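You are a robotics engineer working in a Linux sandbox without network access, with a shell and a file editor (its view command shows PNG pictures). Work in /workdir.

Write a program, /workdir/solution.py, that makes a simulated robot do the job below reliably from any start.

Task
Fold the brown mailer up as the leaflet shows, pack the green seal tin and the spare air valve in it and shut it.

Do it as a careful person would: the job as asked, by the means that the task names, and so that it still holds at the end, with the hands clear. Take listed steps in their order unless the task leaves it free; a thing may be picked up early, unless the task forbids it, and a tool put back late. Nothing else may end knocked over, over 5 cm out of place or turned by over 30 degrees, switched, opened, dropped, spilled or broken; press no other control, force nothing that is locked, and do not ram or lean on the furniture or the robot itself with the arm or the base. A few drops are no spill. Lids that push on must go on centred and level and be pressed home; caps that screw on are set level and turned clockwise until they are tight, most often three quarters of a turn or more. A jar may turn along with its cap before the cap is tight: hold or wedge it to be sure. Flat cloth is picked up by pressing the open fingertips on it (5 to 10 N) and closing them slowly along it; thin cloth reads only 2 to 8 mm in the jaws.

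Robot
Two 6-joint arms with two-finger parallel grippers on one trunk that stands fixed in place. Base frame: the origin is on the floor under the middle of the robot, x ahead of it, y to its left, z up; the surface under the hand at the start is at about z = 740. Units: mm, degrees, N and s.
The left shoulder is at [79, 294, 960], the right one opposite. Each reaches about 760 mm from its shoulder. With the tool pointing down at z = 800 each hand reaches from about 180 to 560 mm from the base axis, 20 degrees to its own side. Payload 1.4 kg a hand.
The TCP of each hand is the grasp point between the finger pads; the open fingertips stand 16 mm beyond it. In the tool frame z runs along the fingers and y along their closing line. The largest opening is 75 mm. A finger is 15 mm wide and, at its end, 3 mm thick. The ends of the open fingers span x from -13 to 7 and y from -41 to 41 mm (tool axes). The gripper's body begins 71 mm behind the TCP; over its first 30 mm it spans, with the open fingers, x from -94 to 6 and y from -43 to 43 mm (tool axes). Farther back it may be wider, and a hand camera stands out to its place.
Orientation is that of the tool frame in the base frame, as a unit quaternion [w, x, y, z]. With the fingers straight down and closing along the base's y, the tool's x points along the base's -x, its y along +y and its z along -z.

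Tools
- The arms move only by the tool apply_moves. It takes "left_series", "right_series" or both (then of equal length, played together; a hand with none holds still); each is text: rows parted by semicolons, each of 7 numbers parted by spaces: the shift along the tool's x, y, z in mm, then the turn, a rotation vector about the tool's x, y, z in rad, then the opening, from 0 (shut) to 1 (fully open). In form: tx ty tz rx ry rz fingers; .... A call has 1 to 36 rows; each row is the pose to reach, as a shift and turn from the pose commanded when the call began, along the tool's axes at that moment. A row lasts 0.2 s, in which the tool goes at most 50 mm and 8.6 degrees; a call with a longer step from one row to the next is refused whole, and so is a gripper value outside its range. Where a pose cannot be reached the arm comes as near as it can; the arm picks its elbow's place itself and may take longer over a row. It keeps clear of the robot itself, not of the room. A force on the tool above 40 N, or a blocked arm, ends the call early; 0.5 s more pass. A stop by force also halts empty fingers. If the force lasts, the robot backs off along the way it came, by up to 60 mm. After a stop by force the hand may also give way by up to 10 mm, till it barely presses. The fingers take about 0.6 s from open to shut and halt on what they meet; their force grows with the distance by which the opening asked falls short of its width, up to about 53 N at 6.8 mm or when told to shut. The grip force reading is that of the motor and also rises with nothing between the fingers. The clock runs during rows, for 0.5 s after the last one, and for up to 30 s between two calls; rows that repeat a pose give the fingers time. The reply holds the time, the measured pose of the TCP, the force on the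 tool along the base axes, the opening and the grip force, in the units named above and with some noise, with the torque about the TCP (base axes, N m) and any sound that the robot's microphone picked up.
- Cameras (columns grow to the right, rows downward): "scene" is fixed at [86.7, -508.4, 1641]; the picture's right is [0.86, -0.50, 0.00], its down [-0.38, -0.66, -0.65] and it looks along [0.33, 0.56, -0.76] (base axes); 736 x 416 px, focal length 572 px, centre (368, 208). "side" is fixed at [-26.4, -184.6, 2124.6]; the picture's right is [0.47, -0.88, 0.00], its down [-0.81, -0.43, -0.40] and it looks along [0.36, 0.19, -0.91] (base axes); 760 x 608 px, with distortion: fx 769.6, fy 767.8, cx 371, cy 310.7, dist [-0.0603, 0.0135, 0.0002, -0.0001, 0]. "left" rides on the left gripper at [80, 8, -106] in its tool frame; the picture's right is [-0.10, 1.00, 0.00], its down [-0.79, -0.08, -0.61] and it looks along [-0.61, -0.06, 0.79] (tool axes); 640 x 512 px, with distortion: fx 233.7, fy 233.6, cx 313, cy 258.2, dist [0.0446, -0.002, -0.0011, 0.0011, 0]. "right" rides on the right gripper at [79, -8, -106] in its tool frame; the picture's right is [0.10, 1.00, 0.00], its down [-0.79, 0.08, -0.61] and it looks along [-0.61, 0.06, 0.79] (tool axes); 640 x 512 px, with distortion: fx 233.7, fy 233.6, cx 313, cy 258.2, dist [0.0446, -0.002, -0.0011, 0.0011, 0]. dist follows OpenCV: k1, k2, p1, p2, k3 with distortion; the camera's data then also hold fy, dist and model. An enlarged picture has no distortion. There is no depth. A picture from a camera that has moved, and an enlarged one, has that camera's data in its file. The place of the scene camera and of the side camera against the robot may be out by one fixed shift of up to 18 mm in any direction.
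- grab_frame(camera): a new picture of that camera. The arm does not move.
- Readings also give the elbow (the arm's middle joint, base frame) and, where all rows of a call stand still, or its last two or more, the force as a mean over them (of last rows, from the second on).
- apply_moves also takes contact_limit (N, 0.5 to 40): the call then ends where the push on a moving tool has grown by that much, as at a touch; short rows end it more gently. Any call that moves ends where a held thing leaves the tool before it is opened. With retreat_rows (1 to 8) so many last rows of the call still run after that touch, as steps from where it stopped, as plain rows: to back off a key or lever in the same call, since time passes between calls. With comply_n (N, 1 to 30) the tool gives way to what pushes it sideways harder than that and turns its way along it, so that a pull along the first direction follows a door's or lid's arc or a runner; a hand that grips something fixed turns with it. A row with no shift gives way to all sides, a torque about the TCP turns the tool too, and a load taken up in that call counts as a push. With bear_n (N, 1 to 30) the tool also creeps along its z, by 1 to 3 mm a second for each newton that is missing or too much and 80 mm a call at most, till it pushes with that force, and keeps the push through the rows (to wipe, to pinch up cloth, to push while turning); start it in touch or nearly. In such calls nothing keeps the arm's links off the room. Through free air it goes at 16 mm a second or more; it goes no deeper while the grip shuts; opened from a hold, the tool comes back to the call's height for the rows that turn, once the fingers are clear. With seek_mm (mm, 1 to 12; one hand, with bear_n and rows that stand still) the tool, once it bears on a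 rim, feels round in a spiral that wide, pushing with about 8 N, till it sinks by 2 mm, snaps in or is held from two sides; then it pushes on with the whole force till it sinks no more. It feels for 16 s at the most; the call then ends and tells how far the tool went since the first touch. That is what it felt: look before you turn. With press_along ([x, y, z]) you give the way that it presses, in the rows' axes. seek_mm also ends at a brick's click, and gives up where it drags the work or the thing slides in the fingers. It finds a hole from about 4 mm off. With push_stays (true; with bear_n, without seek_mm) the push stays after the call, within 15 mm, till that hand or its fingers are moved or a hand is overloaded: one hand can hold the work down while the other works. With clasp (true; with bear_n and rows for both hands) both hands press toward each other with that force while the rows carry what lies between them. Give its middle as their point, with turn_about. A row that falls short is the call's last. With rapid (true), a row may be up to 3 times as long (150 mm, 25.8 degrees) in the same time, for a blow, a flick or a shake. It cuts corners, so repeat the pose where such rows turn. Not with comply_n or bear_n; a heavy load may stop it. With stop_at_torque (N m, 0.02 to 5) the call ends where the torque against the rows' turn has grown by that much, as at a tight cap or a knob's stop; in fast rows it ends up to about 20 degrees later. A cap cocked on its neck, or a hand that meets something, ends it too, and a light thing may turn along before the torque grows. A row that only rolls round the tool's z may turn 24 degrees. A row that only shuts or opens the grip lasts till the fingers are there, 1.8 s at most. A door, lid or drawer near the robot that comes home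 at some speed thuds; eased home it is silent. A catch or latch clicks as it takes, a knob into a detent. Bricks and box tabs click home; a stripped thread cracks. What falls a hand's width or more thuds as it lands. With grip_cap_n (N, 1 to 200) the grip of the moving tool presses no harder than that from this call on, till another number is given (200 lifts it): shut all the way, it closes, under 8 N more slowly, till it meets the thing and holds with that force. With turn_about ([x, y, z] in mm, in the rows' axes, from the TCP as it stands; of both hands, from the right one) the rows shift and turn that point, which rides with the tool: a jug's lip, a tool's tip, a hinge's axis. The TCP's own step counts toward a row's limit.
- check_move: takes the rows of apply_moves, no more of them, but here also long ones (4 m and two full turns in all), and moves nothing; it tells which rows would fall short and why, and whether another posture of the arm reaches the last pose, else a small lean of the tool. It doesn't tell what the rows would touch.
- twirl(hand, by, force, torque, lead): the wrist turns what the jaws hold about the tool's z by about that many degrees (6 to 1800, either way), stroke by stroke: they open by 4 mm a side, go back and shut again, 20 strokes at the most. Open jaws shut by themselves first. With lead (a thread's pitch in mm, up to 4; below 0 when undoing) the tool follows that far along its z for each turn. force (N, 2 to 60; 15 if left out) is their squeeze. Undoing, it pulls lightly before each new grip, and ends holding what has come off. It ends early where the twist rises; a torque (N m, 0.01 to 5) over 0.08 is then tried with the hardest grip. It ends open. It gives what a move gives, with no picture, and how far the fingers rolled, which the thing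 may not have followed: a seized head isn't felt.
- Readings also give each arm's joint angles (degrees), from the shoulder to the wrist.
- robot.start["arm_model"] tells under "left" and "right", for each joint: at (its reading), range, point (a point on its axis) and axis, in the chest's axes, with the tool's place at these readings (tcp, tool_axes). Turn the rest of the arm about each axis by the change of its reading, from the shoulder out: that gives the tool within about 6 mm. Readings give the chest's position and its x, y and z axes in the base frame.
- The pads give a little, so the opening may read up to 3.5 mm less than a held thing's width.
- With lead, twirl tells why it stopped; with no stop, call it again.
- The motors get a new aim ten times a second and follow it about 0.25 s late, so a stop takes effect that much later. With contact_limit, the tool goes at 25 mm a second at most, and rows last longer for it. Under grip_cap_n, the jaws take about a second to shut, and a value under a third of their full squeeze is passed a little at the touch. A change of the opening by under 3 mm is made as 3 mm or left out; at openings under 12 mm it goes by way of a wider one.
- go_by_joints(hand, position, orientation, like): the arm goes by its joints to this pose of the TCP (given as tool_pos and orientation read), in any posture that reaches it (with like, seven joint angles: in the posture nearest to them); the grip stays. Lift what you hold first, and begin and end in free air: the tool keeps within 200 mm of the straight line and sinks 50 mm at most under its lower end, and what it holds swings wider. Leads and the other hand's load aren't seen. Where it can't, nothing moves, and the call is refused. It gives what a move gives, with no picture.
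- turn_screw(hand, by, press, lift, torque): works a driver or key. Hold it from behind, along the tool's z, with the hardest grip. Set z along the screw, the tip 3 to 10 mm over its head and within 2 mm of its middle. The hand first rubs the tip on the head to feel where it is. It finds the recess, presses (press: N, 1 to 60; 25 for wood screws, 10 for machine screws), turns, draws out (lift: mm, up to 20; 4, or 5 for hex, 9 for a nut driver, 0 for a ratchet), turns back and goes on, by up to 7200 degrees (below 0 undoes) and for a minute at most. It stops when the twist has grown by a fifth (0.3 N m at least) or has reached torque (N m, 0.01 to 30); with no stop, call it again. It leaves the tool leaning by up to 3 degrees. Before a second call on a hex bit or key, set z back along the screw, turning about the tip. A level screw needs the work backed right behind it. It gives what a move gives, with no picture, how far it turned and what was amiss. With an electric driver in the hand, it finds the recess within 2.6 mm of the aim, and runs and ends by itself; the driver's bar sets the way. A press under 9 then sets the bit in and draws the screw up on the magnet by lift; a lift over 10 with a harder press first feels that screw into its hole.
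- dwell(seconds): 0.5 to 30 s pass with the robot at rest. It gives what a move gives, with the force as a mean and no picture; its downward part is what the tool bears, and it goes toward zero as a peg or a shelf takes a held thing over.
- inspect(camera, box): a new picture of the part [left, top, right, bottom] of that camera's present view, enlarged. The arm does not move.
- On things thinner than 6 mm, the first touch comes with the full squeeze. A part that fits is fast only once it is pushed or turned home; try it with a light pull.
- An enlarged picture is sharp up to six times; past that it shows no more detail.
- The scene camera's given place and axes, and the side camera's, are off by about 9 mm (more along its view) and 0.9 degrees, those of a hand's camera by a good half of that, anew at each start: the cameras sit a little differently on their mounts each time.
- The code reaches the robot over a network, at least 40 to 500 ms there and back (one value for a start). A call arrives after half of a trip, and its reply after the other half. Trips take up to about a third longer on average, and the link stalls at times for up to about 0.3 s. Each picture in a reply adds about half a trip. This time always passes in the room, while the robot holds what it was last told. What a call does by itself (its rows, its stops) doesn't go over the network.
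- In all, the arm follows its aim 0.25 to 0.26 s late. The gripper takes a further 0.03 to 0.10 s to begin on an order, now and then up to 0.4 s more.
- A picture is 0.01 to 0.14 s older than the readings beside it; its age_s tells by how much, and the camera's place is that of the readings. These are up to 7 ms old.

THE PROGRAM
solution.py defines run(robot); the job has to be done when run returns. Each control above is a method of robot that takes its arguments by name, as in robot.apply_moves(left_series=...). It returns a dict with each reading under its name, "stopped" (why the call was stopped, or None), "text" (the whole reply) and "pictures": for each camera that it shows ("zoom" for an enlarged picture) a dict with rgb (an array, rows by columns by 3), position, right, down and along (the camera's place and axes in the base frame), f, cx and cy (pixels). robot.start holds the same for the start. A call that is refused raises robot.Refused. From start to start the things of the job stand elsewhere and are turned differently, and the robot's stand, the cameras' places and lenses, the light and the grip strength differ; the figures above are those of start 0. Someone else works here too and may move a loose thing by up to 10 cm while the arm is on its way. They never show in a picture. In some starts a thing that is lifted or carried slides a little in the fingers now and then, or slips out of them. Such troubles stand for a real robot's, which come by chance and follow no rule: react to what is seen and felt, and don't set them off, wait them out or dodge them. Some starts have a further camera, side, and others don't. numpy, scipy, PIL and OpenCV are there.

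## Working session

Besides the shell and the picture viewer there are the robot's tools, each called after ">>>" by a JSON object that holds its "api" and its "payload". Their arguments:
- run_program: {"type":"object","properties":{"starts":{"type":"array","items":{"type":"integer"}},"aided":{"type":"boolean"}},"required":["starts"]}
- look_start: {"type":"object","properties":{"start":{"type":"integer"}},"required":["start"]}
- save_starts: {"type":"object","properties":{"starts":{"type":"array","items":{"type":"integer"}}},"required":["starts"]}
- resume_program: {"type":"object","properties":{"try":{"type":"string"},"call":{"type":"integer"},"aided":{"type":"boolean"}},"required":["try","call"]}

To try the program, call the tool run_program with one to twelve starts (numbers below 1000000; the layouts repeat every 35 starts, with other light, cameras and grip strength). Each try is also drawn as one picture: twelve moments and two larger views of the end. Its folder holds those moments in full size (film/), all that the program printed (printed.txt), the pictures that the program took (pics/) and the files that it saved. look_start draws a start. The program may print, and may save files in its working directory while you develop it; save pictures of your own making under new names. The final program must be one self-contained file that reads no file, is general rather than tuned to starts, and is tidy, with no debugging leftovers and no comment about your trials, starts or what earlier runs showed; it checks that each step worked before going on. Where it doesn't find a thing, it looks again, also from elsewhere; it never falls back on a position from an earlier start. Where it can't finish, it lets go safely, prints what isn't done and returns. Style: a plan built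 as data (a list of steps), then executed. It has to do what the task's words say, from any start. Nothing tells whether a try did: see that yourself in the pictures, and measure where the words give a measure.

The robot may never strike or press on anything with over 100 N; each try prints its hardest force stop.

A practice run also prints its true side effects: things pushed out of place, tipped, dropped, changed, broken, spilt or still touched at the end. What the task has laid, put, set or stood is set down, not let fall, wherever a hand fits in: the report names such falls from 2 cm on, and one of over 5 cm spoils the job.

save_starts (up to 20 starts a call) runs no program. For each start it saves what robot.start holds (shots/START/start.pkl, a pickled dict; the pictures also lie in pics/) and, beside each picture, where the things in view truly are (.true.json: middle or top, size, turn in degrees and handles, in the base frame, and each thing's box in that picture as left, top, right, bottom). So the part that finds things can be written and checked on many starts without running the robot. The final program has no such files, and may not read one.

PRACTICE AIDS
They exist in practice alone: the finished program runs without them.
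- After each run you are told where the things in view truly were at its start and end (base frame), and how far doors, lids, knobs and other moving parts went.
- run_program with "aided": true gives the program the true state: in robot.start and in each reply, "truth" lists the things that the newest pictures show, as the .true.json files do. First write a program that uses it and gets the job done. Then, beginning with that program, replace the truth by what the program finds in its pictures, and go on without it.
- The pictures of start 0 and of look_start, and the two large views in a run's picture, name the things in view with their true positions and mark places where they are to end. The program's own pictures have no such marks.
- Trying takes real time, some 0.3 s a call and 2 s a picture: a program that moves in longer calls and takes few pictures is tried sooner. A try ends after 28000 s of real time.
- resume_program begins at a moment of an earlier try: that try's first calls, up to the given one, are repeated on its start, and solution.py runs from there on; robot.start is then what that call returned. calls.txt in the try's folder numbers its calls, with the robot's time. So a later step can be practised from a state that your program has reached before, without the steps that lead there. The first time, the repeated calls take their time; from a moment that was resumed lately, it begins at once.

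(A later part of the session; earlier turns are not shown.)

```bash
cd /workdir; cat lib/g_job.py
```

```text
# ---------------------------------------------------------------- the steps
# Each starts with free hands or with the hold that the step before has left, and raises Failed if its check fails.

CARRIER = {TIN: LEFT, VALVE: RIGHT}
GRIP_WIDTH = {TIN: (47, 56), VALVE: (19, 36)}
PACKING_LEAN = 26
FULL_GRIP = 200


class Job:
    def __init__(self, robot):
        self.body = Body(robot)
        self.eyes = Eyes(self.body)
        self.move = self.body.move
        self.mailer = self.holder = None
        self.edge = self.work_x = None
        self.seen = {}

    # ---- looking

    def watch(self, *hands):
        """Brings these hands to where they overlook the mailer."""
        x, y, _ = self.mailer.place
        self.move({hand: lookout(hand, np.clip(x, 400, 480), np.clip(y, -130, 60)) for hand in hands}, step=40, swing=True)

    def locate(self, *loose):
        """Corrects the mailer's place and creases from both hands' pictures."""
        self.follow()
        fitted = fit_mailer([self.eyes.look(hand) for hand in HANDS], self.mailer, loose)
        require(fitted.misfit < 0.12, "the mailer does not look as it should")
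        self.mailer.place, self.mailer.angles = fitted.place, fitted.angles
        if self.holder:
            self.attach(self.holder[0])

    def find_blank(self):
        """Finds the flat blank wherever it lies, first from the lookouts, then with the scene camera too."""
        self.watch(*HANDS)
        views = [self.eyes.look(hand) for hand in HANDS]
        for more in ([], ["scene"]):
            maps = [view.from_above(BOARD, 1.0 * view.card - view.table)[0] for view in views + [*map(self.eyes.grab, more)]]
            blank, share = match_blank(sum(maps), np.arange(0, 360, 4))
            if share > 0.9:
                self.mailer.place = blank.place
                return self.locate()
        raise Failed("the blank is not in view")

    def survey(self):
        """Finds table and blank, and calibrates both arms and their cameras on the blank."""
        body, eyes = self.body, self.eyes
        eyes.sightings = []
        for hand in HANDS:
            body.arms[hand].calibration = np.zeros(len(CALIBRATION_SPREAD))
            body.jump(hand, pointing(vec(320, -220 * SIDE[hand], TABLE + 200), 180, 5))
        self.move({hand: body.aimed(hand).moved(gap=75) for hand in HANDS}, hold=2)
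        views = [eyes.look(hand) for hand in HANDS] + [eyes.grab("scene")]
        self.edge = find_table(views)
        self.work_x = max(430, self.edge + 110)
        evidence = sum(view.from_above(BOARD, 1.0 * view.card - view.table)[0] for view in views)
        self.mailer, share = match_blank(evidence, np.arange(0, 360, 4))
        require(share > 0.6, "the blank is not in view")
        self.watch(*HANDS)
        for hand in HANDS:
            mounted = False
            for pose in calibration_tour(hand, *self.mailer.place[:2]):
                self.move({hand: pose}, step=40, swing=True, hold=1)
                view = eyes.look(hand)
                mounted = mounted or eyes.find_mount(hand, view)
                eyes.sight_blank(hand, view, self.mailer)
            self.watch(hand)
        for hand in HANDS:
            view = eyes.look(hand)
            eyes.sight_blank(hand, view, self.mailer)
            misses = [miss for miss, sighting in zip(eyes.miss, eyes.sightings) if sighting[0] == hand]
            require(len(misses) >= 6 and np.sort(misses)[-2] < 3, "the pictures of the blank disagree")
            views.append(view)
        for name in CARRIER:
            found = [each for each in (find_thing(view, name) for view in views) if each]
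            self.seen[name] = min(found, key=lambda each: each[0])[1] if found else None

    # ---- holding the mailer

    def attach(self, hand):
        pose = self.body.pose(hand)
        self.holder = hand, self.mailer.local(pose.tip), self.mailer.axes.T @ pose.R

    def follow(self):
        """Takes the mailer's place from the hand that holds it."""
        if self.holder:
            (hand, tip, axes), m = self.holder, self.mailer
            pose = self.body.pose(hand)
            m.place[2] = wrap(heading(pose.R[:, 1]) - heading(axes[:, 1]))
            m.place[:2] = (pose.tip - m.axes @ tip)[:2]

    def carry(self, y, yaw=-90, lift=20):
        """Sets the held mailer down where the next step can reach it, and leans on it a little."""
        self.follow()
        (hand, tip, axes), start = self.holder, self.mailer.place
        way = vec(self.work_x - start[0], y - start[1], wrap(yaw - start[2]))

        def at(part, height, press=0):
            m = Mailer(start + part * way)
            return Pose(m.point(tip) + height * UP, m.axes @ axes, push=(0, 0, -press))

        self.move({hand: [at(part, lift) for part in (0, 0.25, 0.5, 0.75, 1)] + [at(1, 7), at(1, 0, 9)]}, step=20)
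        require(self.body.gap(hand) > 1, "the mailer has slipped")
        self.locate()

    def hold_front(self, hand):
        if self.holder and self.holder[0] == hand:
            return
        self.release_front()
        m = self.mailer
        self.watch(*HANDS)
        self.locate("front", "back")
        angle = min(m.angles["front"], 90)
        self.move({hand: front_grip(m, hand, angle, 50, up=100)}, step=35, swing=True)
        self.move({hand: front_grip(m, hand, angle, 50)}, step=15)
        self.body.settle(hand)
        self.move({hand: front_grip(m, hand, angle, 0)}, hold=2, grip_cap_n=FULL_GRIP)
        require(1 < self.body.gap(hand) < 5, "the front wall is not in the jaws")
        self.move({hand: front_grip(m, hand, 90, press=9)}, step=10)
        m.angles["front"] = 90
        self.attach(hand)
        self.locate()

    def release_front(self, angle=80):
        if self.holder:
            self.follow()
            (hand, _, _), m, self.holder = self.holder, self.mailer, None
            lean = about(m.axes[:, 0], 90 - angle)
            pose = self.body.pose(hand).turned(m.point(FRONT_CREASE), lean)
            m.angles["front"] = angle
            self.move({hand: pose}, step=10)
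            self.move({hand: pose.moved(gap=36)}, hold=1)
            self.move({hand: pose.moved(lean @ UP * 65)}, step=25)

    def hold_side(self, hand, near=False):
        """Takes hold of a locked side wall."""
        if self.holder and self.holder[0] == hand:
            return
        m = self.mailer
        if not near:
            self.watch(*HANDS)
            self.locate()
            self.move({hand: side_grip(m, hand, 100, 30, y=-56)}, step=30, swing=True)
        self.move({hand: side_grip(m, hand, 36, 30)}, step=12, grip_cap_n=FULL_GRIP)
        self.body.settle(hand)
        self.move({hand: side_grip(m, hand, 36)}, hold=3, grip_cap_n=25)
        require(5 < self.body.gap(hand) < 14, "the side wall is not in the jaws")
        self.move({hand: side_grip(m, hand, 36, press=6)}, step=5)
        self.attach(hand)

    def release_side(self, hand):
        self.follow()
        self.holder, pose = None, self.body.pose(hand)
        self.move({hand: [pose, pose.moved(gap=30)]}, step=10, hold=2, grip_cap_n=FULL_GRIP)
        self.move({hand: pose.moved(self.mailer.axes @ (0, -42, 75))}, step=20)

    def let_go(self):
        """Opens both hands and draws them back along their fingers."""
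        self.holder = None
        for hand in HANDS:
            self.body.resync(hand)
            pose = self.body.pose(hand)
            if pose.tip[2] < TABLE + 230:
                self.move({hand: pose.moved(gap=min(75, self.body.gap(hand) + 20))}, hold=2, grip_cap_n=FULL_GRIP)
                self.move({hand: pose.moved(25 * UP - 55 * pose.R[:, 2])}, step=15)

    # ---- the loose things

    def reachable(self, hand, *poses):
        camera = vec(96, 0, -138)
        return min(min(self.body.arms[hand].slack(pose), (pose.at(camera)[0] - 165) / 4) for pose in poses)

    def find(self, name):
        """Looks for a thing from above: where it was last seen, then all over the table."""
        hand = CARRIER[name]
        spots = [(self.edge + x, -SIDE[hand] * y) for y in (330, 480, 150) for x in (130, 330)]
        for spot in ([] if self.seen[name] is None else [self.seen[name]]) + spots:
            for _ in range(3):
                toward = heading(self.body.arms[hand].shoulder[:2] - spot)
                poses = [pointing(vec(*spot, TABLE + 110) + level(toward) * (2 * lean - 30), toward, lean, 75) for lean in range(0, 60, 5)]
                pose = max(poses, key=lambda each: min(self.reachable(hand, each), 8))
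                self.move({hand: pose}, step=40, swing=True)
                found = find_thing(self.eyes.look(hand), name)
                if not found:
                    break
                close, spot = np.linalg.norm(found[1] - spot) < 50, found[1]
                if close:
                    self.seen[name] = spot
                    return found[1:]
        raise Failed(f"the {name} is not in view")

    def best_grasp(self, name, centre, yaw, leans):
        """The camera's heading and the lean with which the thing can be taken; None if it is out of reach."""
        def merit(grasp):
            poses = (pointing(vec(*centre, TABLE + height), *grasp) for height in (9, 70))
            return min(self.reachable(CARRIER[name], *poses), 15) - abs(grasp[1] - PACKING_LEAN) / 20 - cos(grasp[0])

        cameras = np.arange(90, 271, 15) if name == TIN else (yaw, yaw + 180)
        grasp = max(((camera, lean) for camera in cameras for lean in leans), key=merit)
        return grasp if merit(grasp) > 3 else None

    def pull_nearer(self, name, centre):
        hand = CARRIER[name]
        toward = heading(self.body.arms[hand].shoulder[:2] - centre)
        goal = centre + 150 * unit(vec(self.work_x, -420 * SIDE[hand]) - centre)

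        def at(place, height, press=0):
            return pointing(vec(*place, TABLE + height), toward, 48, 0, (0, 0, -press))

        self.move({hand: at(centre, 60)}, step=30, swing=True)
        self.body.settle(hand)
        self.move({hand: [at(centre, 24), at(centre, 22, 5), at(goal, 22, 5), at(goal, 24), at(goal, 90)]}, step=10)
        self.seen[name] = goal

    def pick(self, name, leans):
        """Takes a thing off the table; gives the lean of the grasp."""
        hand = CARRIER[name]
        for _ in range(5):
            centre, yaw = self.find(name)
            grasp = self.best_grasp(name, centre, yaw, leans)
            if grasp is None:
                self.pull_nearer(name, centre)
                continue

            def at(height, gap=None):
                return pointing(vec(*centre, TABLE + height) + 6 * level(grasp[0]), *grasp, gap)

            self.move({hand: at(60, 75)}, step=30, swing=True, grip_cap_n=FULL_GRIP)
            self.body.settle(hand)
            found = find_thing(self.eyes.look(hand), name)
            if found and np.linalg.norm(found[1] - centre) < 15 and (name == TIN or abs(sin(found[2] - yaw)) < 0.25):
                centre = found[1]
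                self.move({hand: at(28)}, step=15)
                self.body.settle(hand)
                self.move({hand: at(8)}, step=8)
                self.move({hand: at(8, 0)}, hold=3, grip_cap_n=25)
                self.require_held(name)
                self.move({hand: at(40)}, step=15)
                return grasp[1]
        raise Failed(f"the {name} can't be taken")

    def require_held(self, name):
        low, high = GRIP_WIDTH[name]
        require(low < self.body.gap(CARRIER[name]) < high, f"the {name} is not in the jaws")

    def set_down(self, name, pose):
        """Lowers the held thing from a little above this pose till it stands, and opens."""
        hand = CARRIER[name]
        self.require_held(name)
        self.move({hand: [pose.moved(3 * UP), pose.moved(push=(0, 0, -1.5))]}, step=8, hold=1)
        self.move({hand: pose.moved(gap=self.body.gap(hand) + 9)}, hold=2, grip_cap_n=FULL_GRIP)

    def in_the_way(self, place):
        """Whether the blank would meet a thing here while it is slid, turned and folded."""
        m, goal = self.mailer, vec(self.work_x, -70)
        rim, way = m.outline()[0][:, :2], goal - m.point(BLANK_MIDDLE)[:2]
        swept = min(np.linalg.norm(rim + part * way - place, axis=1).min() for part in np.linspace(0, 1, 8))
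        return swept < 60 or np.linalg.norm(place - goal) < BLANK_RADIUS + 70 or (-385 < place[1] < 250 and place[0] < goal[0] + 200)

    def clear(self, name):
        """Puts a thing aside, unless it lies out of the way and within reach."""
        hand = CARRIER[name]
        centre, yaw = self.find(name)
        if self.in_the_way(centre) or self.best_grasp(name, centre, yaw, [PACKING_LEAN]) is None:
            spots = [vec(max(self.edge + 90, 390), -SIDE[hand] * y) for y in range(300, 500, 30)]
            spot = next((each for each in spots if not self.in_the_way(each) and not self.in_the_way(0.92 * each)), spots[-1])
            lean = self.pick(name, range(6, 50, 10))
            pose = pointing(vec(*spot, TABLE + 8) + 6 * level(180), 180, lean)
            self.move({hand: pose.moved(32 * UP)}, step=20)
            self.set_down(name, pose)
            self.move({hand: pose.moved(70 * UP)}, step=20)
            self.seen[name] = spot
            require(not self.in_the_way(self.find(name)[0]), f"the {name} is still in the way")
        self.watch(hand)

    def pack(self, name, x):
        hand, m = CARRIER[name], self.mailer
        self.watch(*HANDS)
        self.locate()
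        self.pick(name, [PACKING_LEAN])

        def at(y, height):
            return m.tool(hand, (x, y, height), (0, sin(PACKING_LEAN), -cos(PACKING_LEAN)), (0, -1, 0))

        self.move({hand: at(-30, 40).moved(m.axes @ (SIDE[hand] * 150, 0, 0))}, step=20)
        self.move({hand: [at(-30, 90).moved(m.axes @ (SIDE[hand] * 130, 0, 0)), at(-30, 92)]}, step=20)
        self.require_held(name)
        self.locate()
        self.move({hand: at(-12, 88)}, step=10)
        self.body.settle(hand)
        self.set_down(name, at(-11, 11))
        self.move({hand: [at(-12, 50), at(-45, 120)]}, step=15)

    # ---- folding

    def turn_blank(self):
        """Slides the blank to the middle of the table's front, its lid to the right."""
        m = self.mailer
        for _ in range(14):
            self.find_blank()
            middle = m.point(BLANK_MIDDLE)
            shift, rest = vec(self.work_x, -70, TABLE) - middle, wrap(180 - m.place[2])
            if np.linalg.norm(shift) < 22 and abs(rest) < 7:
                return
            angle = np.clip(rest, -56, 56) if np.linalg.norm(shift) < 60 else 0

            def at(part, height, press=0):
                return {hand: slider(hand, middle + part * shift + height * UP
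                                     + 85 * level((part - 0.5) * angle - 90 * SIDE[hand]), press) for hand in HANDS}

            self.move(at(0, 40), step=35, swing=True)
            stroke = [at(0, 10), *(at(part, 4, 6) for part in np.linspace(0, 1, 5)), at(1, 6), at(1, 40)]
            self.move({hand: [poses[hand] for poses in stroke] for hand in HANDS}, step=10)
        raise Failed("the blank does not follow the fingers")

    def raise_back(self):
        """Pins the back wall and turns the rest of the blank up about its crease."""
        m, body = self.mailer, self.body
        m.tipped = True
        self.watch(*HANDS)
        self.locate("back")
        self.move({LEFT: lifter(m, -119, 60 + 165 * sin(m.angles["back"])), RIGHT: back_pin(m, 50)}, step=40, swing=True)
        self.move({RIGHT: [back_pin(m, 14), back_pin(m, 3, 4)]}, step=6)
        self.move({RIGHT: back_pin(m, 3, 16)}, step=3)
        for _ in range(10):
            self.locate("back")
            if m.angles["back"] < 2.5:
                self.pry_front_edge()
            elif self.scoop_front_edge():
                break
        else:
            raise Failed("the blank's front edge does not come up")

        def sweep(angle, force=3):
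            return lifter_on_arc(m, angle, np.interp(angle, (90, 135), (85, 66)),
                                 np.interp(angle, (60, 90, 135), (52, 35, 8)), along=force, lean=15)

        self.move({LEFT: [lifter_on_arc(m, 45, 105, 55, along=2, lean=15), lifter_on_arc(m, 65, 88, 52, along=2, lean=15)]}, step=12)
        self.move({LEFT: [sweep(angle) for angle in np.linspace(90, 133, 4)]}, step=15)
        body.wait(10)
        self.move({LEFT: [sweep(angle, 0) for angle in np.linspace(130, 70, 4)] + [lifter(m, -100, 120, 20)]}, step=20)
        self.move({LEFT: lifter(m, -180, 150, 10), RIGHT: [back_pin(m, 25), back_pin(m, 130, y=150, lean=25)]}, step=25)
        m.angles["back"] = 82
        self.watch(*HANDS)
        self.locate("back")
        require(m.angles["back"] > 55, "the base does not stay up")

    def pry_front_edge(self):
        """Lifts the front edge by the fingertip's friction, so that it stays a little off the table."""
        m = self.mailer
        self.move({LEFT: [lifter(m, -119, 10), lifter(m, -119, -2, press=2)]}, step=6)
        floor = m.local(self.body.pose(LEFT).tip)[2]
        self.move({LEFT: [lifter(m, -113, floor - 2, inward=3, press=4), lifter(m, -113, floor - 3, inward=8, press=6)]}, step=3)
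        self.move({LEFT: lifter_on_arc(m, 2, radial=8, floor=floor)}, step=3)
        self.move({LEFT: [lifter_on_arc(m, angle, pitch=pitch, radial=force, floor=floor)
                          for angle, pitch, force in ((10, 3, 8), (20, 14, 7.5), (32, 26, 7))]}, step=6)
        self.move({LEFT: [lifter_on_arc(m, 16, pitch=10, radial=4, floor=floor), lifter_on_arc(m, 12, 182, floor=floor)]}, step=12)
        self.floor = floor

    def scoop_front_edge(self):
        m, floor = self.mailer, self.floor
        self.move({LEFT: [lifter(m, -121, 8), lifter(m, -119, floor + 1.5)]}, step=8)
        self.move({LEFT: [lifter(m, -110, floor + 1.5, 0, 4), lifter_on_arc(m, 6, 163, 10, 4, floor=floor),
                          lifter_on_arc(m, 14, 156, 30, 3, floor=floor)]}, step=5)
        self.move({LEFT: lifter_on_arc(m, 28, 135, 48, along=2, lean=10, floor=floor)}, step=12)
        m.angles["back"] = 25
        self.locate("back")
        if m.angles["back"] < 18:
            self.move({LEFT: lifter_on_arc(m, 20, 190, 10)}, step=15)
        return m.angles["back"] >= 18

    def raise_front(self):
        """Takes the front wall, brings the base down under it and creases it."""
        m, hand = self.mailer, RIGHT
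        self.watch(*HANDS)
        self.locate("back")

        def grip(angle, tipped=0, **more):
            return front_grip(m, hand, angle, x=42, lean=24, tipped=tipped, **more)

        tipped = m.angles["back"]
        self.move({hand: grip(tipped, tipped, gap=50, up=100)}, step=25, swing=True)
        self.move({hand: grip(tipped, tipped, gap=50)}, step=20)
        self.body.settle(hand)
        self.move({hand: grip(tipped, tipped, gap=0)}, hold=3, grip_cap_n=FULL_GRIP)
        require(1 < self.body.gap(hand) < 5, "the front wall is not in the jaws")
        self.move({hand: [grip(90 - 4 * part, tipped * part) for part in np.linspace(1, 0, 7)[1:]]}, step=15)
        m.tipped = False
        self.move({hand: [grip(angle, press=4) for angle in (100, 112, 124, 138)]}, step=10)
        self.body.wait(8)
        self.move({hand: [grip(angle, press=2) for angle in (120, 100)] + [grip(90, press=6)]}, step=15)
        m.angles.update(front=90, back=60)
        self.locate("back")
        self.attach(hand)
        self.carry(-70, lift=30)

    def fold_ears(self, hand, y):
        m = self.mailer
        self.hold_front(OTHER[hand])
        if abs(m.place[1] - y) > 20:
            self.carry(y)

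        def front(angle, radius=37, height=36, force=0):
            return ear_pusher(m, hand, -1, angle, np.interp(angle, (0, 90), (12, 0)), 0, radius, height, force)

        def back_from_behind(angle):
            forward = np.interp(angle, (0, 60), (10, 25))
            return ear_pusher(m, hand, 1, angle, forward, -95, 22 + 6 * sin(angle), 22 + 10 * sin(angle), 3.5)

        def back(angle, radius=31, force=0):
            return ear_pusher(m, hand, 1, angle, np.interp(angle, (20, 90), (38, 21)), 9, radius, 28, force)

        self.move({hand: front(-25, height=90)}, step=35, swing=True)
        self.move({hand: [front(-25)] + [front(angle, force=2) for angle in range(0, 141, 20)]}, step=12)
        self.body.wait(4)
        self.move({hand: [front(120), front(90), front(55), front(55, 70, 70)]}, step=20)
        m.angles[hand + " front ear"] = 80
        self.follow()
        self.move({hand: [leaning(m, hand, (x, y, 22), 48, 10, -90) for x, y in ((185, 20), (170, 92), (112, 92))]}, step=20)
        self.move({hand: [back_from_behind(angle) for angle in range(0, 91, 18)]}, step=12)
        self.follow()
        self.move({hand: [leaning(m, hand, (165, 15, 40), 48, 30, -95), leaning(m, hand, (150, 48, 30), 48, 38, 5)]
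                   + [back(angle, force=2.5) for angle in range(25, 146, 20)]}, step=12)
        self.body.wait(3)
        self.move({hand: [back(120, 37), back(90, 37), leaning(m, hand, (150, 10, 60), 48, 25, 10)]}, step=20)
        m.angles.update({hand + " back ear": 80, "back": 72})
        self.watch(hand)
        self.locate("back", hand + " front ear", hand + " back ear")
        require(min(m.angles[hand + " front ear"], m.angles[hand + " back ear"]) > 55, "an ear stands out")

    def raise_side(self, hand, tilt):
        """Lifts the box off the table to get under the side flap, raises it and lays the inner wall level."""
        m, other = self.mailer, OTHER[hand]
        self.follow()
        held = self.body.aimed(other)
        self.move({hand: straddle(m, hand, 250, 70, 52), other: held.moved(45 * UP)}, step=30, swing=True)
        self.move({hand: [straddle(m, hand, 240, 14, 52), straddle(m, hand, 183, 13, 52)]}, step=12)
        leaned = held.turned(m.point(FRONT_CREASE), about(m.axes[:, 0], tilt), push=held.push)
        self.move({hand: side_raiser(m, hand, 15, 52, 0, 1), other: leaned}, step=8)
        self.move({hand: [side_raiser(m, hand, *row) for row in ((30, 52, 0), (50, 52, 10), (70, 50, 25), (88, 48, 40))]}, step=10)
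        self.move({other: held}, step=3)
        self.follow()
        self.move({hand: [side_roller(m, hand, *row) for row in ((20, 46, 40), (45, 42, 42), (70, 32, 44), (95, 24, 44))]}, step=7)
        m.angles.update({hand + " outer": 88, hand + " top": 82, hand + " inner": 12, hand + " front ear": 89, hand + " back ear": 89})
        self.locate(hand + " inner")
        require(m.angles[hand + " outer"] > 70, "the side wall is not up")

    def roll_side(self, hand):
        """Rolls the inner wall down, squeezes it against the outer one and strokes it down till its tab clicks."""
        m, clicks = self.mailer, self.body.clicks

        def grip(height, gap=0, press=0):
            return side_grip(m, hand, height, gap, press, 26, -6)

        self.move({hand: [side_roller(m, hand, 112, 20, 42), side_roller(m, hand, 135, 14, 35, 2)]}, step=5)
        self.move({hand: [side_roller(m, hand, 160, 6, 22, 1), grip(28, 22)]}, step=3.5)
        for _ in range(3):
            self.move({hand: grip(28)}, step=3, hold=3, grip_cap_n=FULL_GRIP)
            self.move({hand: grip(28)}, step=3, hold=3, grip_cap_n=12)
            for height, press in ((26, 10), (24, 18)):
                if self.body.clicks == clicks:
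                    self.move({hand: grip(height, press=press)}, step=2, hold=1)
            if self.body.clicks > clicks:
                self.move({hand: grip(30, 30)}, step=5, hold=2, grip_cap_n=FULL_GRIP)
                m.angles.update({hand + " outer": 90, hand + " top": 87, hand + " inner": 93, "front": 88, "back": 90})
                return
            self.move({hand: grip(28, 20)}, step=3, hold=2, grip_cap_n=FULL_GRIP)
        raise Failed("the side wall's tab has not clicked")

    def lock_first_side(self, hand):
        m, other = self.mailer, OTHER[hand]
        self.hold_front(other)
        self.raise_side(hand, 10)
        self.release_front(88)
        self.move({other: rails(m, other, 0, 100, 75, x=120)}, step=30, swing=True)
        self.locate("back")
        self.move({other: rails(m, other, 0, 70, 75)}, step=10)
        self.body.settle(other)
        for row in ((0, 62, 75, 6), (-2, 60, 60, 10), (1, 57, 45, 12), (4, 53, 28, 15)):
            self.move({other: rails(m, other, *row)}, step=2, hold=1)
        m.angles.update(front=85, back=90)
        self.locate("back")
        self.roll_side(hand)
        self.hold_side(hand, near=True)
        self.move({other: [rails(m, other, 4, 53, 28), rails(m, other, -4, 66, 28, x=112), rails(m, other, -20, 100, 28, x=160)]}, step=10)
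        self.watch(other)
        self.locate()

    def lock_second_side(self, hand):
        other = OTHER[hand]
        self.hold_side(other)
        self.carry(-125)
        self.raise_side(hand, 0)
        self.roll_side(hand)
        self.move({hand: self.body.aimed(hand).moved(self.mailer.axes @ (0, -42, 75))}, step=20)
        self.watch(hand)
        self.locate()
        self.carry(-45)
        self.release_side(other)

    def hold_lid(self, hand):
        """Pinches lid and flap together at their crease, and leans on the box through them."""
        m = self.mailer
        self.watch(*HANDS)
        self.locate("lid")
        self.move({hand: lid_grip(m, hand, 0, 50, 100, 45, 36)}, step=30, swing=True)
        self.move({hand: lid_grip(m, hand, 0, -8, 55, 35, 36)}, step=15)
        self.body.settle(hand)
        self.move({hand: lid_grip(m, hand, 0, -8, 55, 35, 0)}, hold=3, grip_cap_n=FULL_GRIP)
        require(1 < self.body.gap(hand) < 5, "the lid is not in the jaws")
        self.move({hand: lid_grip(m, hand, 0, -8, 55, 35, press=7)}, step=5)
        self.attach(hand)

    def fold_wing(self, hand):
        m, other = self.mailer, OTHER[hand]
        self.hold_lid(other)
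        self.move({hand: wing_pusher(m, hand, 0, 90, 20)}, step=30, swing=True)
        self.follow()
        self.move({hand: wing_pusher(m, hand, 0, behind=20)}, step=15)
        self.move({hand: [wing_pusher(m, hand, angle, force=3) for angle in range(0, 161, 20)]}, step=10)
        self.body.wait(5)
        self.move({hand: [wing_pusher(m, hand, angle) for angle in (130, 100, 70)] + [wing_pusher(m, hand, 50, 80)]}, step=15)
        self.follow()
        self.holder = None
        self.move({other: lid_grip(m, other, 0, -8, 55, 35)}, step=5)
        self.move({other: lid_grip(m, other, 0, -8, 55, 35, 30)}, hold=2)
        self.move({other: [lid_grip(m, other, 0, 50, 100, 45), lid_grip(m, other, 0, 40, 170, 45)]}, step=25)
        m.angles[hand + " wing"] = 90
        self.watch(*HANDS)
        self.locate(hand + " wing")
        require(m.angles[hand + " wing"] > 84, "the wing springs back too far")

    def fold_flap(self, hand):
        m = self.mailer
        self.watch(*HANDS)
        self.locate("lid", "flap")

        def grip(angle, gap=None, press=0, up=24, x=30):
            return lid_grip(m, hand, angle, up, x, 30, gap, press)

        start = max(m.angles["flap"], 0)
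        self.move({hand: grip(start, 36, up=65, x=70)}, step=30, swing=True)
        self.move({hand: grip(start, 36)}, step=15)
        self.body.settle(hand)
        self.move({hand: grip(start, 0)}, hold=3, grip_cap_n=FULL_GRIP)
        require(1 < self.body.gap(hand) < 5, "the flap is not in the jaws")
        self.move({hand: [grip(angle, press=8) for angle in np.linspace(start, 80, 5)]}, step=10)
        self.body.wait(3)
        self.move({hand: [grip(65, press=4), grip(50, press=2)]}, step=10)
        self.move({hand: grip(50, 24)}, hold=2)
        self.move({hand: grip(50, up=80, x=62)}, step=20)
        m.angles["flap"] = 46
        self.watch(hand)
        self.locate("lid", "flap")
        require(m.angles["flap"] > 30, "the flap springs back too far")

    def tuck_flap(self, hand):
        """Wedges lid and flap in the jaws, and swings them down till the flap is behind the front wall."""
        m, body = self.mailer, self.body
        self.watch(*HANDS)
        self.locate("lid", "flap")
        lid, flap = m.angles["lid"], m.angles["flap"]
        self.move({hand: roof_grip(m, hand, lid, flap, 44, above=25)}, step=25, swing=True)
        self.move({hand: roof_grip(m, hand, lid, flap, 44, above=4)}, step=10)
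        body.settle(hand)
        self.move({hand: [roof_grip(m, hand, max(lid, row[0]), *row[1:], press=4)
                          for row in ((2, 68, 46), (4, 88, 48), (8, 105, 44), (14, 120))]}, step=6)
        self.move({hand: body.aimed(hand).moved(gap=body.gap(hand) - 4, push=(0, 0, -4))}, hold=2)
        m.angles.update(lid=26, flap=120)
        self.locate("lid", "flap")
        pose, hinge = body.pose(hand), m.point(LID_CREASE)
        self.move({hand: [pose.turned(hinge, about(m.axes[:, 0], angle - m.angles["lid"]), push=(0, 0, -3))
                          for angle in np.linspace(m.angles["lid"], 72, 7)[1:]]}, step=6)
        self.move({hand: body.pose(hand).moved(gap=60)}, hold=2)
        self.move({hand: body.aimed(hand).moved(55 * UP)}, step=15)
        m.angles.update(lid=72, flap=102)
        self.watch(hand)
        self.locate("lid", "flap")
        require(m.angles["lid"] > 60 and m.angles["flap"] > 90, "the flap is not behind the front wall")

    def press_lid(self, hand):
        m = self.mailer
        self.watch(*HANDS)
        self.locate("lid")

        def at(height, press=0):
            return m.tool(hand, (0, -25, height), (-0.4, 0.2, -1), (1, -1, 0), 0, (0, 0, -press))

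        self.move({hand: at(125)}, step=25, swing=True)
        self.move({hand: [at(68, 2), at(64, 5)]}, step=6, hold=2)
        self.move({hand: at(130)}, step=15)
        m.angles.update(lid=90, flap=89)
        self.watch(hand)
        self.body.wait(3)
        self.locate("lid")
        require(m.angles["lid"] > 86, "the lid does not stay shut")
```

```bash
cd /workdir; for f in lib/dev.py mk.py dry.py clear.py plan.py env.py L.py sh.py t1.py; do echo "=== $f"; cat $f; done
```

```text
=== lib/dev.py
# ---------------------------------------------------------------- development only
import pickle, base64
np.set_printoptions(precision=1, suppress=True, linewidth=200)
TN = {'front wall': 'front', 'back wall': 'back', 'tuck flap': 'flap'}
def short(n):
    n = n.replace('brown mailer ', '')
    return TN.get(n, n.replace(' wall top', ' top').replace(' lid wing', ' wing').replace(' wall', ''))
def abbr(n): return ''.join(w[0] for w in n.split()).upper() if ' ' in n else n
class Spy:
    """wraps the robot: counts calls, keeps the truth, says when rows fall short"""
    def __init__(s, robot, calls=0):
        s.r = robot; s.start = robot.start; s.Refused = robot.Refused; s.truth = {}; s.fresh = set(); s.calls = calls; s.clock = 0; s.check = False; s.keep(robot.start); s.log = []
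    def keep(s, r):
        if r.get('truth'): s.fresh = {short(t['name']) for t in r['truth']}
        for t in r.get('truth', []): s.truth[short(t['name'])] = t
        s.clock = r.get('clock', s.clock)
        return r
    def __getattr__(s, name):
        def call(**kw):
            s.calls += 1
            r = s.keep(getattr(s.r, name)(**kw))
            if r.get('stopped'): print('   STOP', s.calls, r['stopped'][:110])
            if name == 'apply_moves' and 'short' in r['text']: print('   SHORT', s.calls, [l for l in r['text'].split('\n') if 'short' in l][0][:200])
            for l in r.get('text', '').split('\n'):
                if any(w in l.lower() for w in ('sound', 'click', 'heard', 'thud', 'crack')): print('   HEAR', s.calls, l[:150])
            return r
        return call
    def angles(s, *names):
        return ' '.join(f"{abbr(n)}={s.truth[n]['now']:.0f}" + ('' if n in s.fresh else '?') for n in names if n in s.truth)
    def now(s, n): return s.truth[n]['now']
    def where(s):
        t = s.truth['brown mailer']; return f"{t['centre']} {t['yaw']}"
_rows = Body.rows
def rows_checked(self, paths, step, swing):
    rows = _rows(self, paths, step, swing)
    for h, row in rows.items():
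        Q = np.array([q for q, *_ in row]); sl = np.minimum(Q - JOINT_LOW, JOINT_HIGH - Q)
        if sl.min() < 0: print('   LIMIT', h, 'joint', sl.min(0).argmin() + 1, Q[sl.min(1).argmin()])
    return rows
Body.rows = rows_checked
def checkpoint(name, spy, **things):
    body = things['body']; body.robot = None; reply = body.reply; body.reply = {k: v for k, v in reply.items() if k != 'pictures'}
    import copy
    state = {k: flat(v) for k, v in things.items()}
    pickle.dump((spy.calls, state), open(f'ck_{name}.pkl', 'wb')); body.robot = spy
    print('CHECKPOINT', name, 'call', spy.calls)
def flat(o):
    if isinstance(o, (Body, Arm, Eyes, Mailer, Pose)): return ('obj', type(o).__name__, {k: flat(v) for k, v in o.__dict__.items() if k not in ('robot', 'body', 'eyes')})
    if isinstance(o, dict): return {k: flat(v) for k, v in o.items()}
    return o
def unflat(o):
    if isinstance(o, tuple) and len(o) == 3 and isinstance(o[0], str) and o[0] == 'obj':
        c = globals()[o[1]]; x = c.__new__(c); x.__dict__.update({k: unflat(v) for k, v in o[2].items()}); return x
    if isinstance(o, dict): return {k: unflat(v) for k, v in o.items()}
    return o
def restore(robot):
    calls, state = pickle.loads(base64.b64decode(STATE)); state = unflat(state); spy = Spy(robot, calls)
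    for a in state['body'].arms.values(): a.__dict__.setdefault('of', TIP)
    state['body'].robot = spy; state['eyes'].body = state['body']
    return spy, state['body'], state['eyes'], state['mailer']
def DOWNW(yaw=0, tilt_y=0, tilt_x=0):
    """tool pointing down, leaning toward +y / +x by so many degrees, camera turned by yaw from -x"""
    return about((1, 0, 0), tilt_y) @ about((0, 1, 0), -tilt_x) @ about(UP, yaw) @ np.diag([-1., 1, -1])
def dev_calibrate(robot):
    spy = Spy(robot); body = Body(spy); eyes = Eyes(body)
    t = spy.truth['brown mailer']; mailer = Mailer(*t['centre'][:2], t['yaw']); c = mailer.point(0, 0, 0)
    park = lambda s: Pose(vec(320, s * 330, 880), DOWNW(), 75)
    body.jump('left', park(1)); body.jump('right', park(-1))
    for h, s in (('right', -1), ('left', 1)):
        L = [(0, 20, 110, 0, 0, 0), (0, 40, 50, -45, 0, 0), (-20, 40, 50, 0, 35, 0), (0, 20, 50, 90, 30, 0), (0, 40, 50, 60, 0, 0), (20, 40, 50, 0, -5, 35), (-60, 70, 50, 20, -15, -5)]
        for i, (x, y, z, yaw, ty, tx) in enumerate(L):
            body.move({h: Pose(vec(min(c[0], 410) + x, s * max(y + s * c[1], y - 20), TABLE + z), DOWNW(-s * yaw, -s * ty, tx), 75)}, step=40, swing=True, hold=1)
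            v = eyes.look(h)
            if i == 0 and not eyes.find_mount(h, v): print('no mount')
            if not eyes.sight_blank(h, v, mailer): print('no fit', h, i)
        body.move({h: [body.aimed(h).moved((0, 0, 50)), park(s).moved(gap=0)]}, step=40, swing=True)
    print('miss', eyes.miss.std(0), 'mailer', mailer.place, spy.where())
    checkpoint('cal', spy, body=body, eyes=eyes, mailer=mailer)
    return spy, body, eyes, mailer
def begin(robot):
    return restore(robot) if STATE else dev_calibrate(robot)
DRY = False
def true_place(spy, eyes, m, h='left'):
    if DRY: return
    eyes.look(h); t = spy.truth['brown mailer']; old = m.place; m.place = vec(*t['centre'][:2], t['yaw'])
    print('   place', m.place, 'was', old, '' if 'brown mailer' in spy.fresh else 'STALE')
=== mk.py
import sys,base64,glob
src=''.join(open(f).read() for f in sorted(glob.glob('/workdir/lib/[a-z]_*.py')))+open('/workdir/lib/dev.py').read()
if len(sys.argv)>2: src+='STATE=%r\n'%base64.b64encode(open(sys.argv[2],'rb').read())
else: src+='STATE=None\n'
open('/workdir/solution.py','w').write(src+open('/workdir/src/common.py').read()+open(sys.argv[1]).read())
=== dry.py
# development: plays solution.py kinematically and reports tight clearances.  usage: dry.py [x y yaw]
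import sys,pickle,inspect
from clear import *
G={'__name__':'sol'}; exec(compile(open('/workdir/solution.py').read(),'solution.py','exec'),G); globals().update({k:v for k,v in G.items() if k[0]!='_'})
place=[float(v) for v in sys.argv[1:4]] or [410,-30,-90]
class Fake:
    start=pickle.load(open('/workdir/shots/5/start.pkl','rb')); Refused=Exception
class FakeSpy:
    truth={'brown mailer':None}; calls=0; fresh=set(); clock=0
    def angles(s,*a): return ''
    def where(s): return ''
    def now(s,n): return 0
    def __getattr__(s,n): return lambda **k: BODY.reply
def setreply(b,h):
    arm=b.arms[h]; p,R=arm.forward(arm.aim); x,y,z,w=Rotation.from_matrix(R).as_quat()
    b.reply[h+'_tool_pos']=p; b.reply[h+'_orientation']=[w,x,y,z]; b.reply[h+'_finger_gap']=75*arm.opening; b.reply['stopped']=None
def flatcloud(arm,q,opening):
    c=cloud(arm,*arm.true_pose(q),5*round(15*opening)); return np.concatenate(list(c.values())),np.concatenate([[k]*len(v) for k,v in c.items()])
from plan import PC
TREE={n:cKDTree(v) for n,v in PC.items()}
def panel_gap(P,skip=()):
    best=(1e9,None,None)
    for name,(R,p) in M.frames().items():
        if name is None or name in skip: continue
        L=(P-p)@R; d=TREE[name].query(L,distance_upper_bound=30)[0]-1.5; i=d.argmin()
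        if d[i]<best[0]: best=(d[i],name,i)
    return best
def play(self,sent,options):
    n=len(next(iter(sent.values()))); worst={}
    def note(k,v,lim,txt):
        if v<lim and v<worst.get(k,(1e9,))[0]: worst[k]=(v,txt)
    still={h:flatcloud(a,a.aim,a.opening) for h,a in self.arms.items() if h not in sent}
    for i in sorted(set(range(n-1,-1,-2))):
        C=dict(still)
        for h,row in sent.items():
            _,op,q,lead,push=row[i]; C[h]=P,K=flatcloud(self.arms[h],q,op)
            sl=np.minimum(q-JOINT_LOW,JOINT_HIGH-q); note(h[0]+'J',sl.min(),3,f'J{sl.argmin()+1} row {i}/{n}')
            m=K!='finger'; j=P[m,2].argmin(); note(h[0]+'table',P[m,2][j]-TABLE,12,K[m][j]); note(h[0]+'tipz',P[~m,2].min()-TABLE,-3,'')
            low=(P[:,2]<930)&(K!='fore')
            if low.any(): note(h[0]+'trunk',P[low,0].min()-150,15,'')
            if i==n-1:
                d,name,j=panel_gap(P[m]); note(h[0]+'panel',d,6,f'{K[m][j]}-{name}')
            if M.angles['back']>45 and M.angles['lid']<10:
                d,name,j=panel_gap(P,[k for k in PANELS if k not in ('lid','flap','left wing','right wing')]); note(h[0]+'lid',d,8,f'{K[j]}-{name} row {i}')
        d,j=cKDTree(C['left'][0]).query(C['right'][0],distance_upper_bound=60); k=d.argmin()
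        if d[k]<60: note('hands',d[k],25,f"{C['left'][1][j[k]]}-{C['right'][1][k]} row {i}/{n}")
    for h,row in sent.items():
        arm=self.arms[h]; arm.command,arm.opening,arm.aim,arm.lead,arm.push=row[-1]; setreply(self,h)
    ROWS[0]+=n+3
    if worst:
        fr=[f for f in inspect.stack() if f.filename=='solution.py' and f.function not in ('move','settle')]
        print('  DRY',fr[0].function,fr[0].lineno,'; '.join(f'{k} {v:.0f} {t}' for k,(v,t) in worst.items()))
    return True
ROWS=[0]
Body.play=play; Body.rows=G['_rows']; Eyes.look=lambda s,h:None
def jump(self,h,pose):
    arm=self.arms[h]; arm.aim=arm.motors(pose.p,pose.R); setreply(self,h); self.resync(h)
Body.jump=jump
def begin(robot):
    global BODY,M
    BODY=b=Body(robot); b.reply=dict(b.reply); b.robot=FakeSpy(); M=Mailer(*place)
    for h,s in (('left',1),('right',-1)): b.arms[h].opening=0; b.jump(h,Pose(vec(320,s*330,880),DOWNW(),0))
    return b.robot,b,Eyes(b),M
G['begin']=begin; G['checkpoint']=lambda *a,**k:None; G['print']=lambda *a,**k:None; G['DRY']=True
G['run'](Fake()); print('dry time',ROWS[0]*0.2)
=== clear.py
# development: point-cloud model of a hand and wrist, for clearances
import numpy as np
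from scipy.spatial import cKDTree
def _box(x0,x1,y0,y1,z0,z1,s=6):
    g=np.meshgrid(*[np.linspace(a,b,max(2,int(abs(b-a)/s)+1)) for a,b in ((x0,x1),(y0,y1),(z0,z1))],indexing='ij')
    P=np.stack(g,-1); m=np.ones(P.shape[:3],bool); m[1:-1,1:-1,1:-1]=False; return P[m]
def _cyl(a,b,r,s=7):
    a,b=np.array(a,float),np.array(b,float); z=(b-a)/np.linalg.norm(b-a); x=np.cross(z,[.3,.5,.8]); x/=np.linalg.norm(x); y=np.cross(z,x)
    t=np.linspace(0,2*np.pi,int(6.3*r/s),endpoint=False); ring=np.cos(t)[:,None]*x+np.sin(t)[:,None]*y
    return np.concatenate([a+f*(b-a)+r*ring for f in np.linspace(0,1,int(np.linalg.norm(b-a)/s)+2)]+[c+k*r*ring for c in (a,b) for k in (.3,.65)])
def finger(gap,side):
    P=[]
    for z in np.arange(16,-49,-2.5):
        x0=np.interp(-z,[-16,-14,-3,16,32,41,45],[-8,-10,-20,-40,-60,-80,-100]); th=np.interp(-z,[-16,11,29,48],[3,6.4,14,21])
        for x in np.linspace(x0,7,max(3,int((7-x0)/4))):
            P+= [(x,side*gap/2,z),(x,side*(gap/2+th*np.interp(x,[x0,min(x0+25,-1)],[.5 if z<0 else 1,1])),z)]
    return np.array(P)
def parts(hand,gap):
    cy=8 if hand=='left' else -8
    w=35+gap/2
    return {'finger':np.r_[finger(gap,1),finger(gap,-1)],'carriage':_box(-100,7,-w,w,-48,-60),'body':_box(-100,6,-43,43,-60,-85),
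      'motor':_cyl((-44,0,-85),(-44,0,-195),29),'camera':np.r_[_box(64,96,cy-16,cy+16,-106,-138),_cyl((0,cy,-80),(70,cy,-122),6)]}
_cache={}
def cloud(arm,p,R,gap):
    key=(arm.hand,round(gap))
    if key not in _cache: _cache[key]=parts(arm.hand,gap)
    out={k:p+v@R.T for k,v in _cache[key].items()}
    q=arm.solve(p,R); pts,_=arm.chain(q)
    o=np.array([np.cos(np.radians(q[0])),np.sin(np.radians(q[0])),0]); ac=np.array([-o[1],o[0],0])
    lean=np.radians(q[1]+q[2]+q[3]); x=o*np.cos(lean)-np.array([0,0,1])*np.sin(lean)
    out['j5']=_cyl(pts[3]-30*x,pts[3]-85*x,30); out['j4']=_cyl(pts[2]-35*ac,pts[2]+35*ac,32); out['fore']=_cyl(pts[1],pts[2],33,12)
    return out
def nearest(A,B):
    best=(1e9,)
    for ka,a in A.items():
        t=cKDTree(a)
        for kb,b in B.items():
            if np.linalg.norm(a.mean(0)-b.mean(0))>350: continue
            d=t.query(b,distance_upper_bound=min(best[0],200))[0].min()
            if d<best[0]: best=(d,ka,kb)
    return best
=== plan.py
# development: clearances of single poses, and searches over tool orientations
import sys,itertools
from clear import *
G={'__name__':'sol'}; exec(compile(open('/workdir/solution.py').read(),'solution.py','exec'),G); globals().update({k:v for k,v in G.items() if k[0]!='_'})
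ARM={1:Arm('right'),-1:Arm('left')}
def panel_cloud(name):
    o=np.array(PANELS[name][3],np.float32); g=np.stack(np.meshgrid(np.arange(o[:,0].min(),o[:,0].max()+.1,3),np.arange(o[:,1].min(),o[:,1].max()+.1,3)),-1).reshape(-1,2)
    g=g[[cv2.pointPolygonTest(o,(float(a),float(b)),False)>=0 for a,b in g]]; g=np.r_[g,o,EDGES[name][:,:2]]
    return np.c_[g,np.zeros(len(g))]
PC={n:panel_cloud(n) for n in PANELS}
def box_cloud(m,skip=()):
    F=m.frames(); N=[n for n in PANELS if n not in skip]
    return np.concatenate([F[n][1]+PC[n]@F[n][0].T for n in N]),np.concatenate([[n]*len(PC[n]) for n in N])
def hand(s,pose,gap=None):
    c=cloud(ARM[s],pose.p,pose.R,(pose.gap or 0) if gap is None else gap); return np.concatenate(list(c.values())),np.concatenate([[k]*len(v) for k,v in c.items()])
class Scene:
    def __init__(S,m,skip=(),other=None):
        S.B,S.N=box_cloud(m,skip); S.T=cKDTree(S.B); S.O=cKDTree(other[0]) if other is not None else None
        S.touch=cKDTree(box_cloud(m,[n for n in PANELS if n not in skip])[0]) if skip else None
    def judge(S,s,pose):
        sl=ARM[s].slack(pose.p,pose.R)
        if sl<0: return sl-50,f'J {sl:.0f}'
        P,K=hand(s,pose); d,i=S.T.query(P,distance_upper_bound=40); k=d.argmin(); box=min(d[k]-1.5,40)
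        nf=K!='finger'; tc=min(S.touch.query(P[nf],distance_upper_bound=40)[0].min()-1.5,40) if S.touch else 40
        oh=min(S.O.query(P,distance_upper_bound=70)[0].min(),70) if S.O else 70
        tb=P[nf,2].min()-TABLE; low=(P[:,2]<930)&(K!='fore'); tr=P[low,0].min()-150
        return min(box,tc,oh-18,tb-3,tr-8,2*sl),f"box {box:.0f} {K[k]}-{S.N[i[k]] if d[k]<40 else ''} own {tc:.0f} hand {oh:.0f} table {tb:.0f} trunk {tr:.0f} J {sl:.0f}"
class J0(Job):
    def __init__(j,*place): j.m=Mailer(*place)
def lean(j,s,p,lx,ly,cam,gap=0,edge=None):
    """hand leaning outward by lx, toward the robot by ly, camera toward cam degrees from +X"""
    return j.pose(s,p,(-np.tan(np.radians(lx)),np.tan(np.radians(ly)),-1),(cos(cam),sin(cam),0),gap,edge)
def search(S,j,s,p,LX,LY,CAM,top=4,**k):
    r=sorted(((*S.judge(s,lean(j,s,p,*o,**k)),o) for o in itertools.product(LX,LY,CAM)),key=lambda t:-t[0])
    for sc,t,o in r[:top]: print('    ',o,f'{sc:.0f}',t)
=== env.py
# development: loads solution.py with a fake robot, for kinematic questions
import pickle,numpy as np
G={'__name__':'sol'}; exec(compile(open('/workdir/solution.py').read(),'solution.py','exec'),G); globals().update({k:v for k,v in G.items() if k[0]!='_'})
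j=Job.__new__(Job); j.m=Mailer(430,-66,-90); ARMS={1:Arm('right'),-1:Arm('left')}
def Q(s,p): return ARMS[s].motors(p.p,p.R)
def SL(s,p): q=Q(s,p); return np.minimum(q-JOINT_LOW,JOINT_HIGH-q)
=== L.py
# development: loads the library
import glob,pickle,json,sys,time
exec(compile(''.join(open(f).read() for f in sorted(glob.glob('/workdir/lib/[a-z]_*.py')) if f[13] <= (sys.argv and globals().get('UPTO','z'))),'lib','exec'))
np.set_printoptions(precision=1,suppress=True,linewidth=200)
def shot(n):
    s=pickle.load(open(f'/workdir/shots/{n}/start.pkl','rb')); T={}
    for f in glob.glob(f'/workdir/shots/{n}/pics/*.true.json'):
        for t in json.load(open(f))['things']: T[t['name']]=t
    return s,T
=== sh.py
# usage: sh.py run cols scale name1 name2 ...
import sys,cv2,glob
from sheet import sheet
run,cols,scale=sys.argv[1],int(sys.argv[2]),float(sys.argv[3]); ims=[]
run=glob.glob(f'runs/{run}*')[0]
for n in sys.argv[4:]:
    f=sorted(glob.glob(f'{run}/pics/{n}*.png')+glob.glob(f'{run}/{n}*.png'))[0]; im=cv2.imread(f)[...,::-1].copy(); cv2.putText(im,n,(8,28),0,.9,(255,0,0),2); ims.append(im)
sheet(ims,cols,'v/s.png',scale)
=== t1.py
from L import *
for n in range(35):
    s,T=shot(n); V={c:View(s['pictures'][c]) for c in ('scene','left','right')}; t0=time.time()
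    ev=sum(v.from_above(3,1.0*v.card-v.table)[0] for v in V.values())/3
    m,q=match_blank(ev,range(0,360,5)); t=T['brown mailer']
    out=f"{n} q{q:.2f} d{m.place[:2]-t['centre'][:2]} {wrap(m.place[2]-t['yaw']):.0f} tab{vec(*find_table(V.values())).round()}"
    for name,k in ((TIN,'green seal tin'),(VALVE,'spare air valve')):
        out+=f" {name[0]}{T[k]['centre'][:2]}".replace('.0','')
        for c,v in V.items():
            f=find_thing(v,name)
            if f: out+=f" {c[0]}{np.linalg.norm(f[1]-T[k]['centre'][:2]):.0f}"+(f"/{wrap(2*(f[2]-T[k]['yaw']))/2:.0f}" if name==VALVE else '')
    print(out,T.get('leaflet',{}).get('centre',''))
print(time.time()-t0)
```

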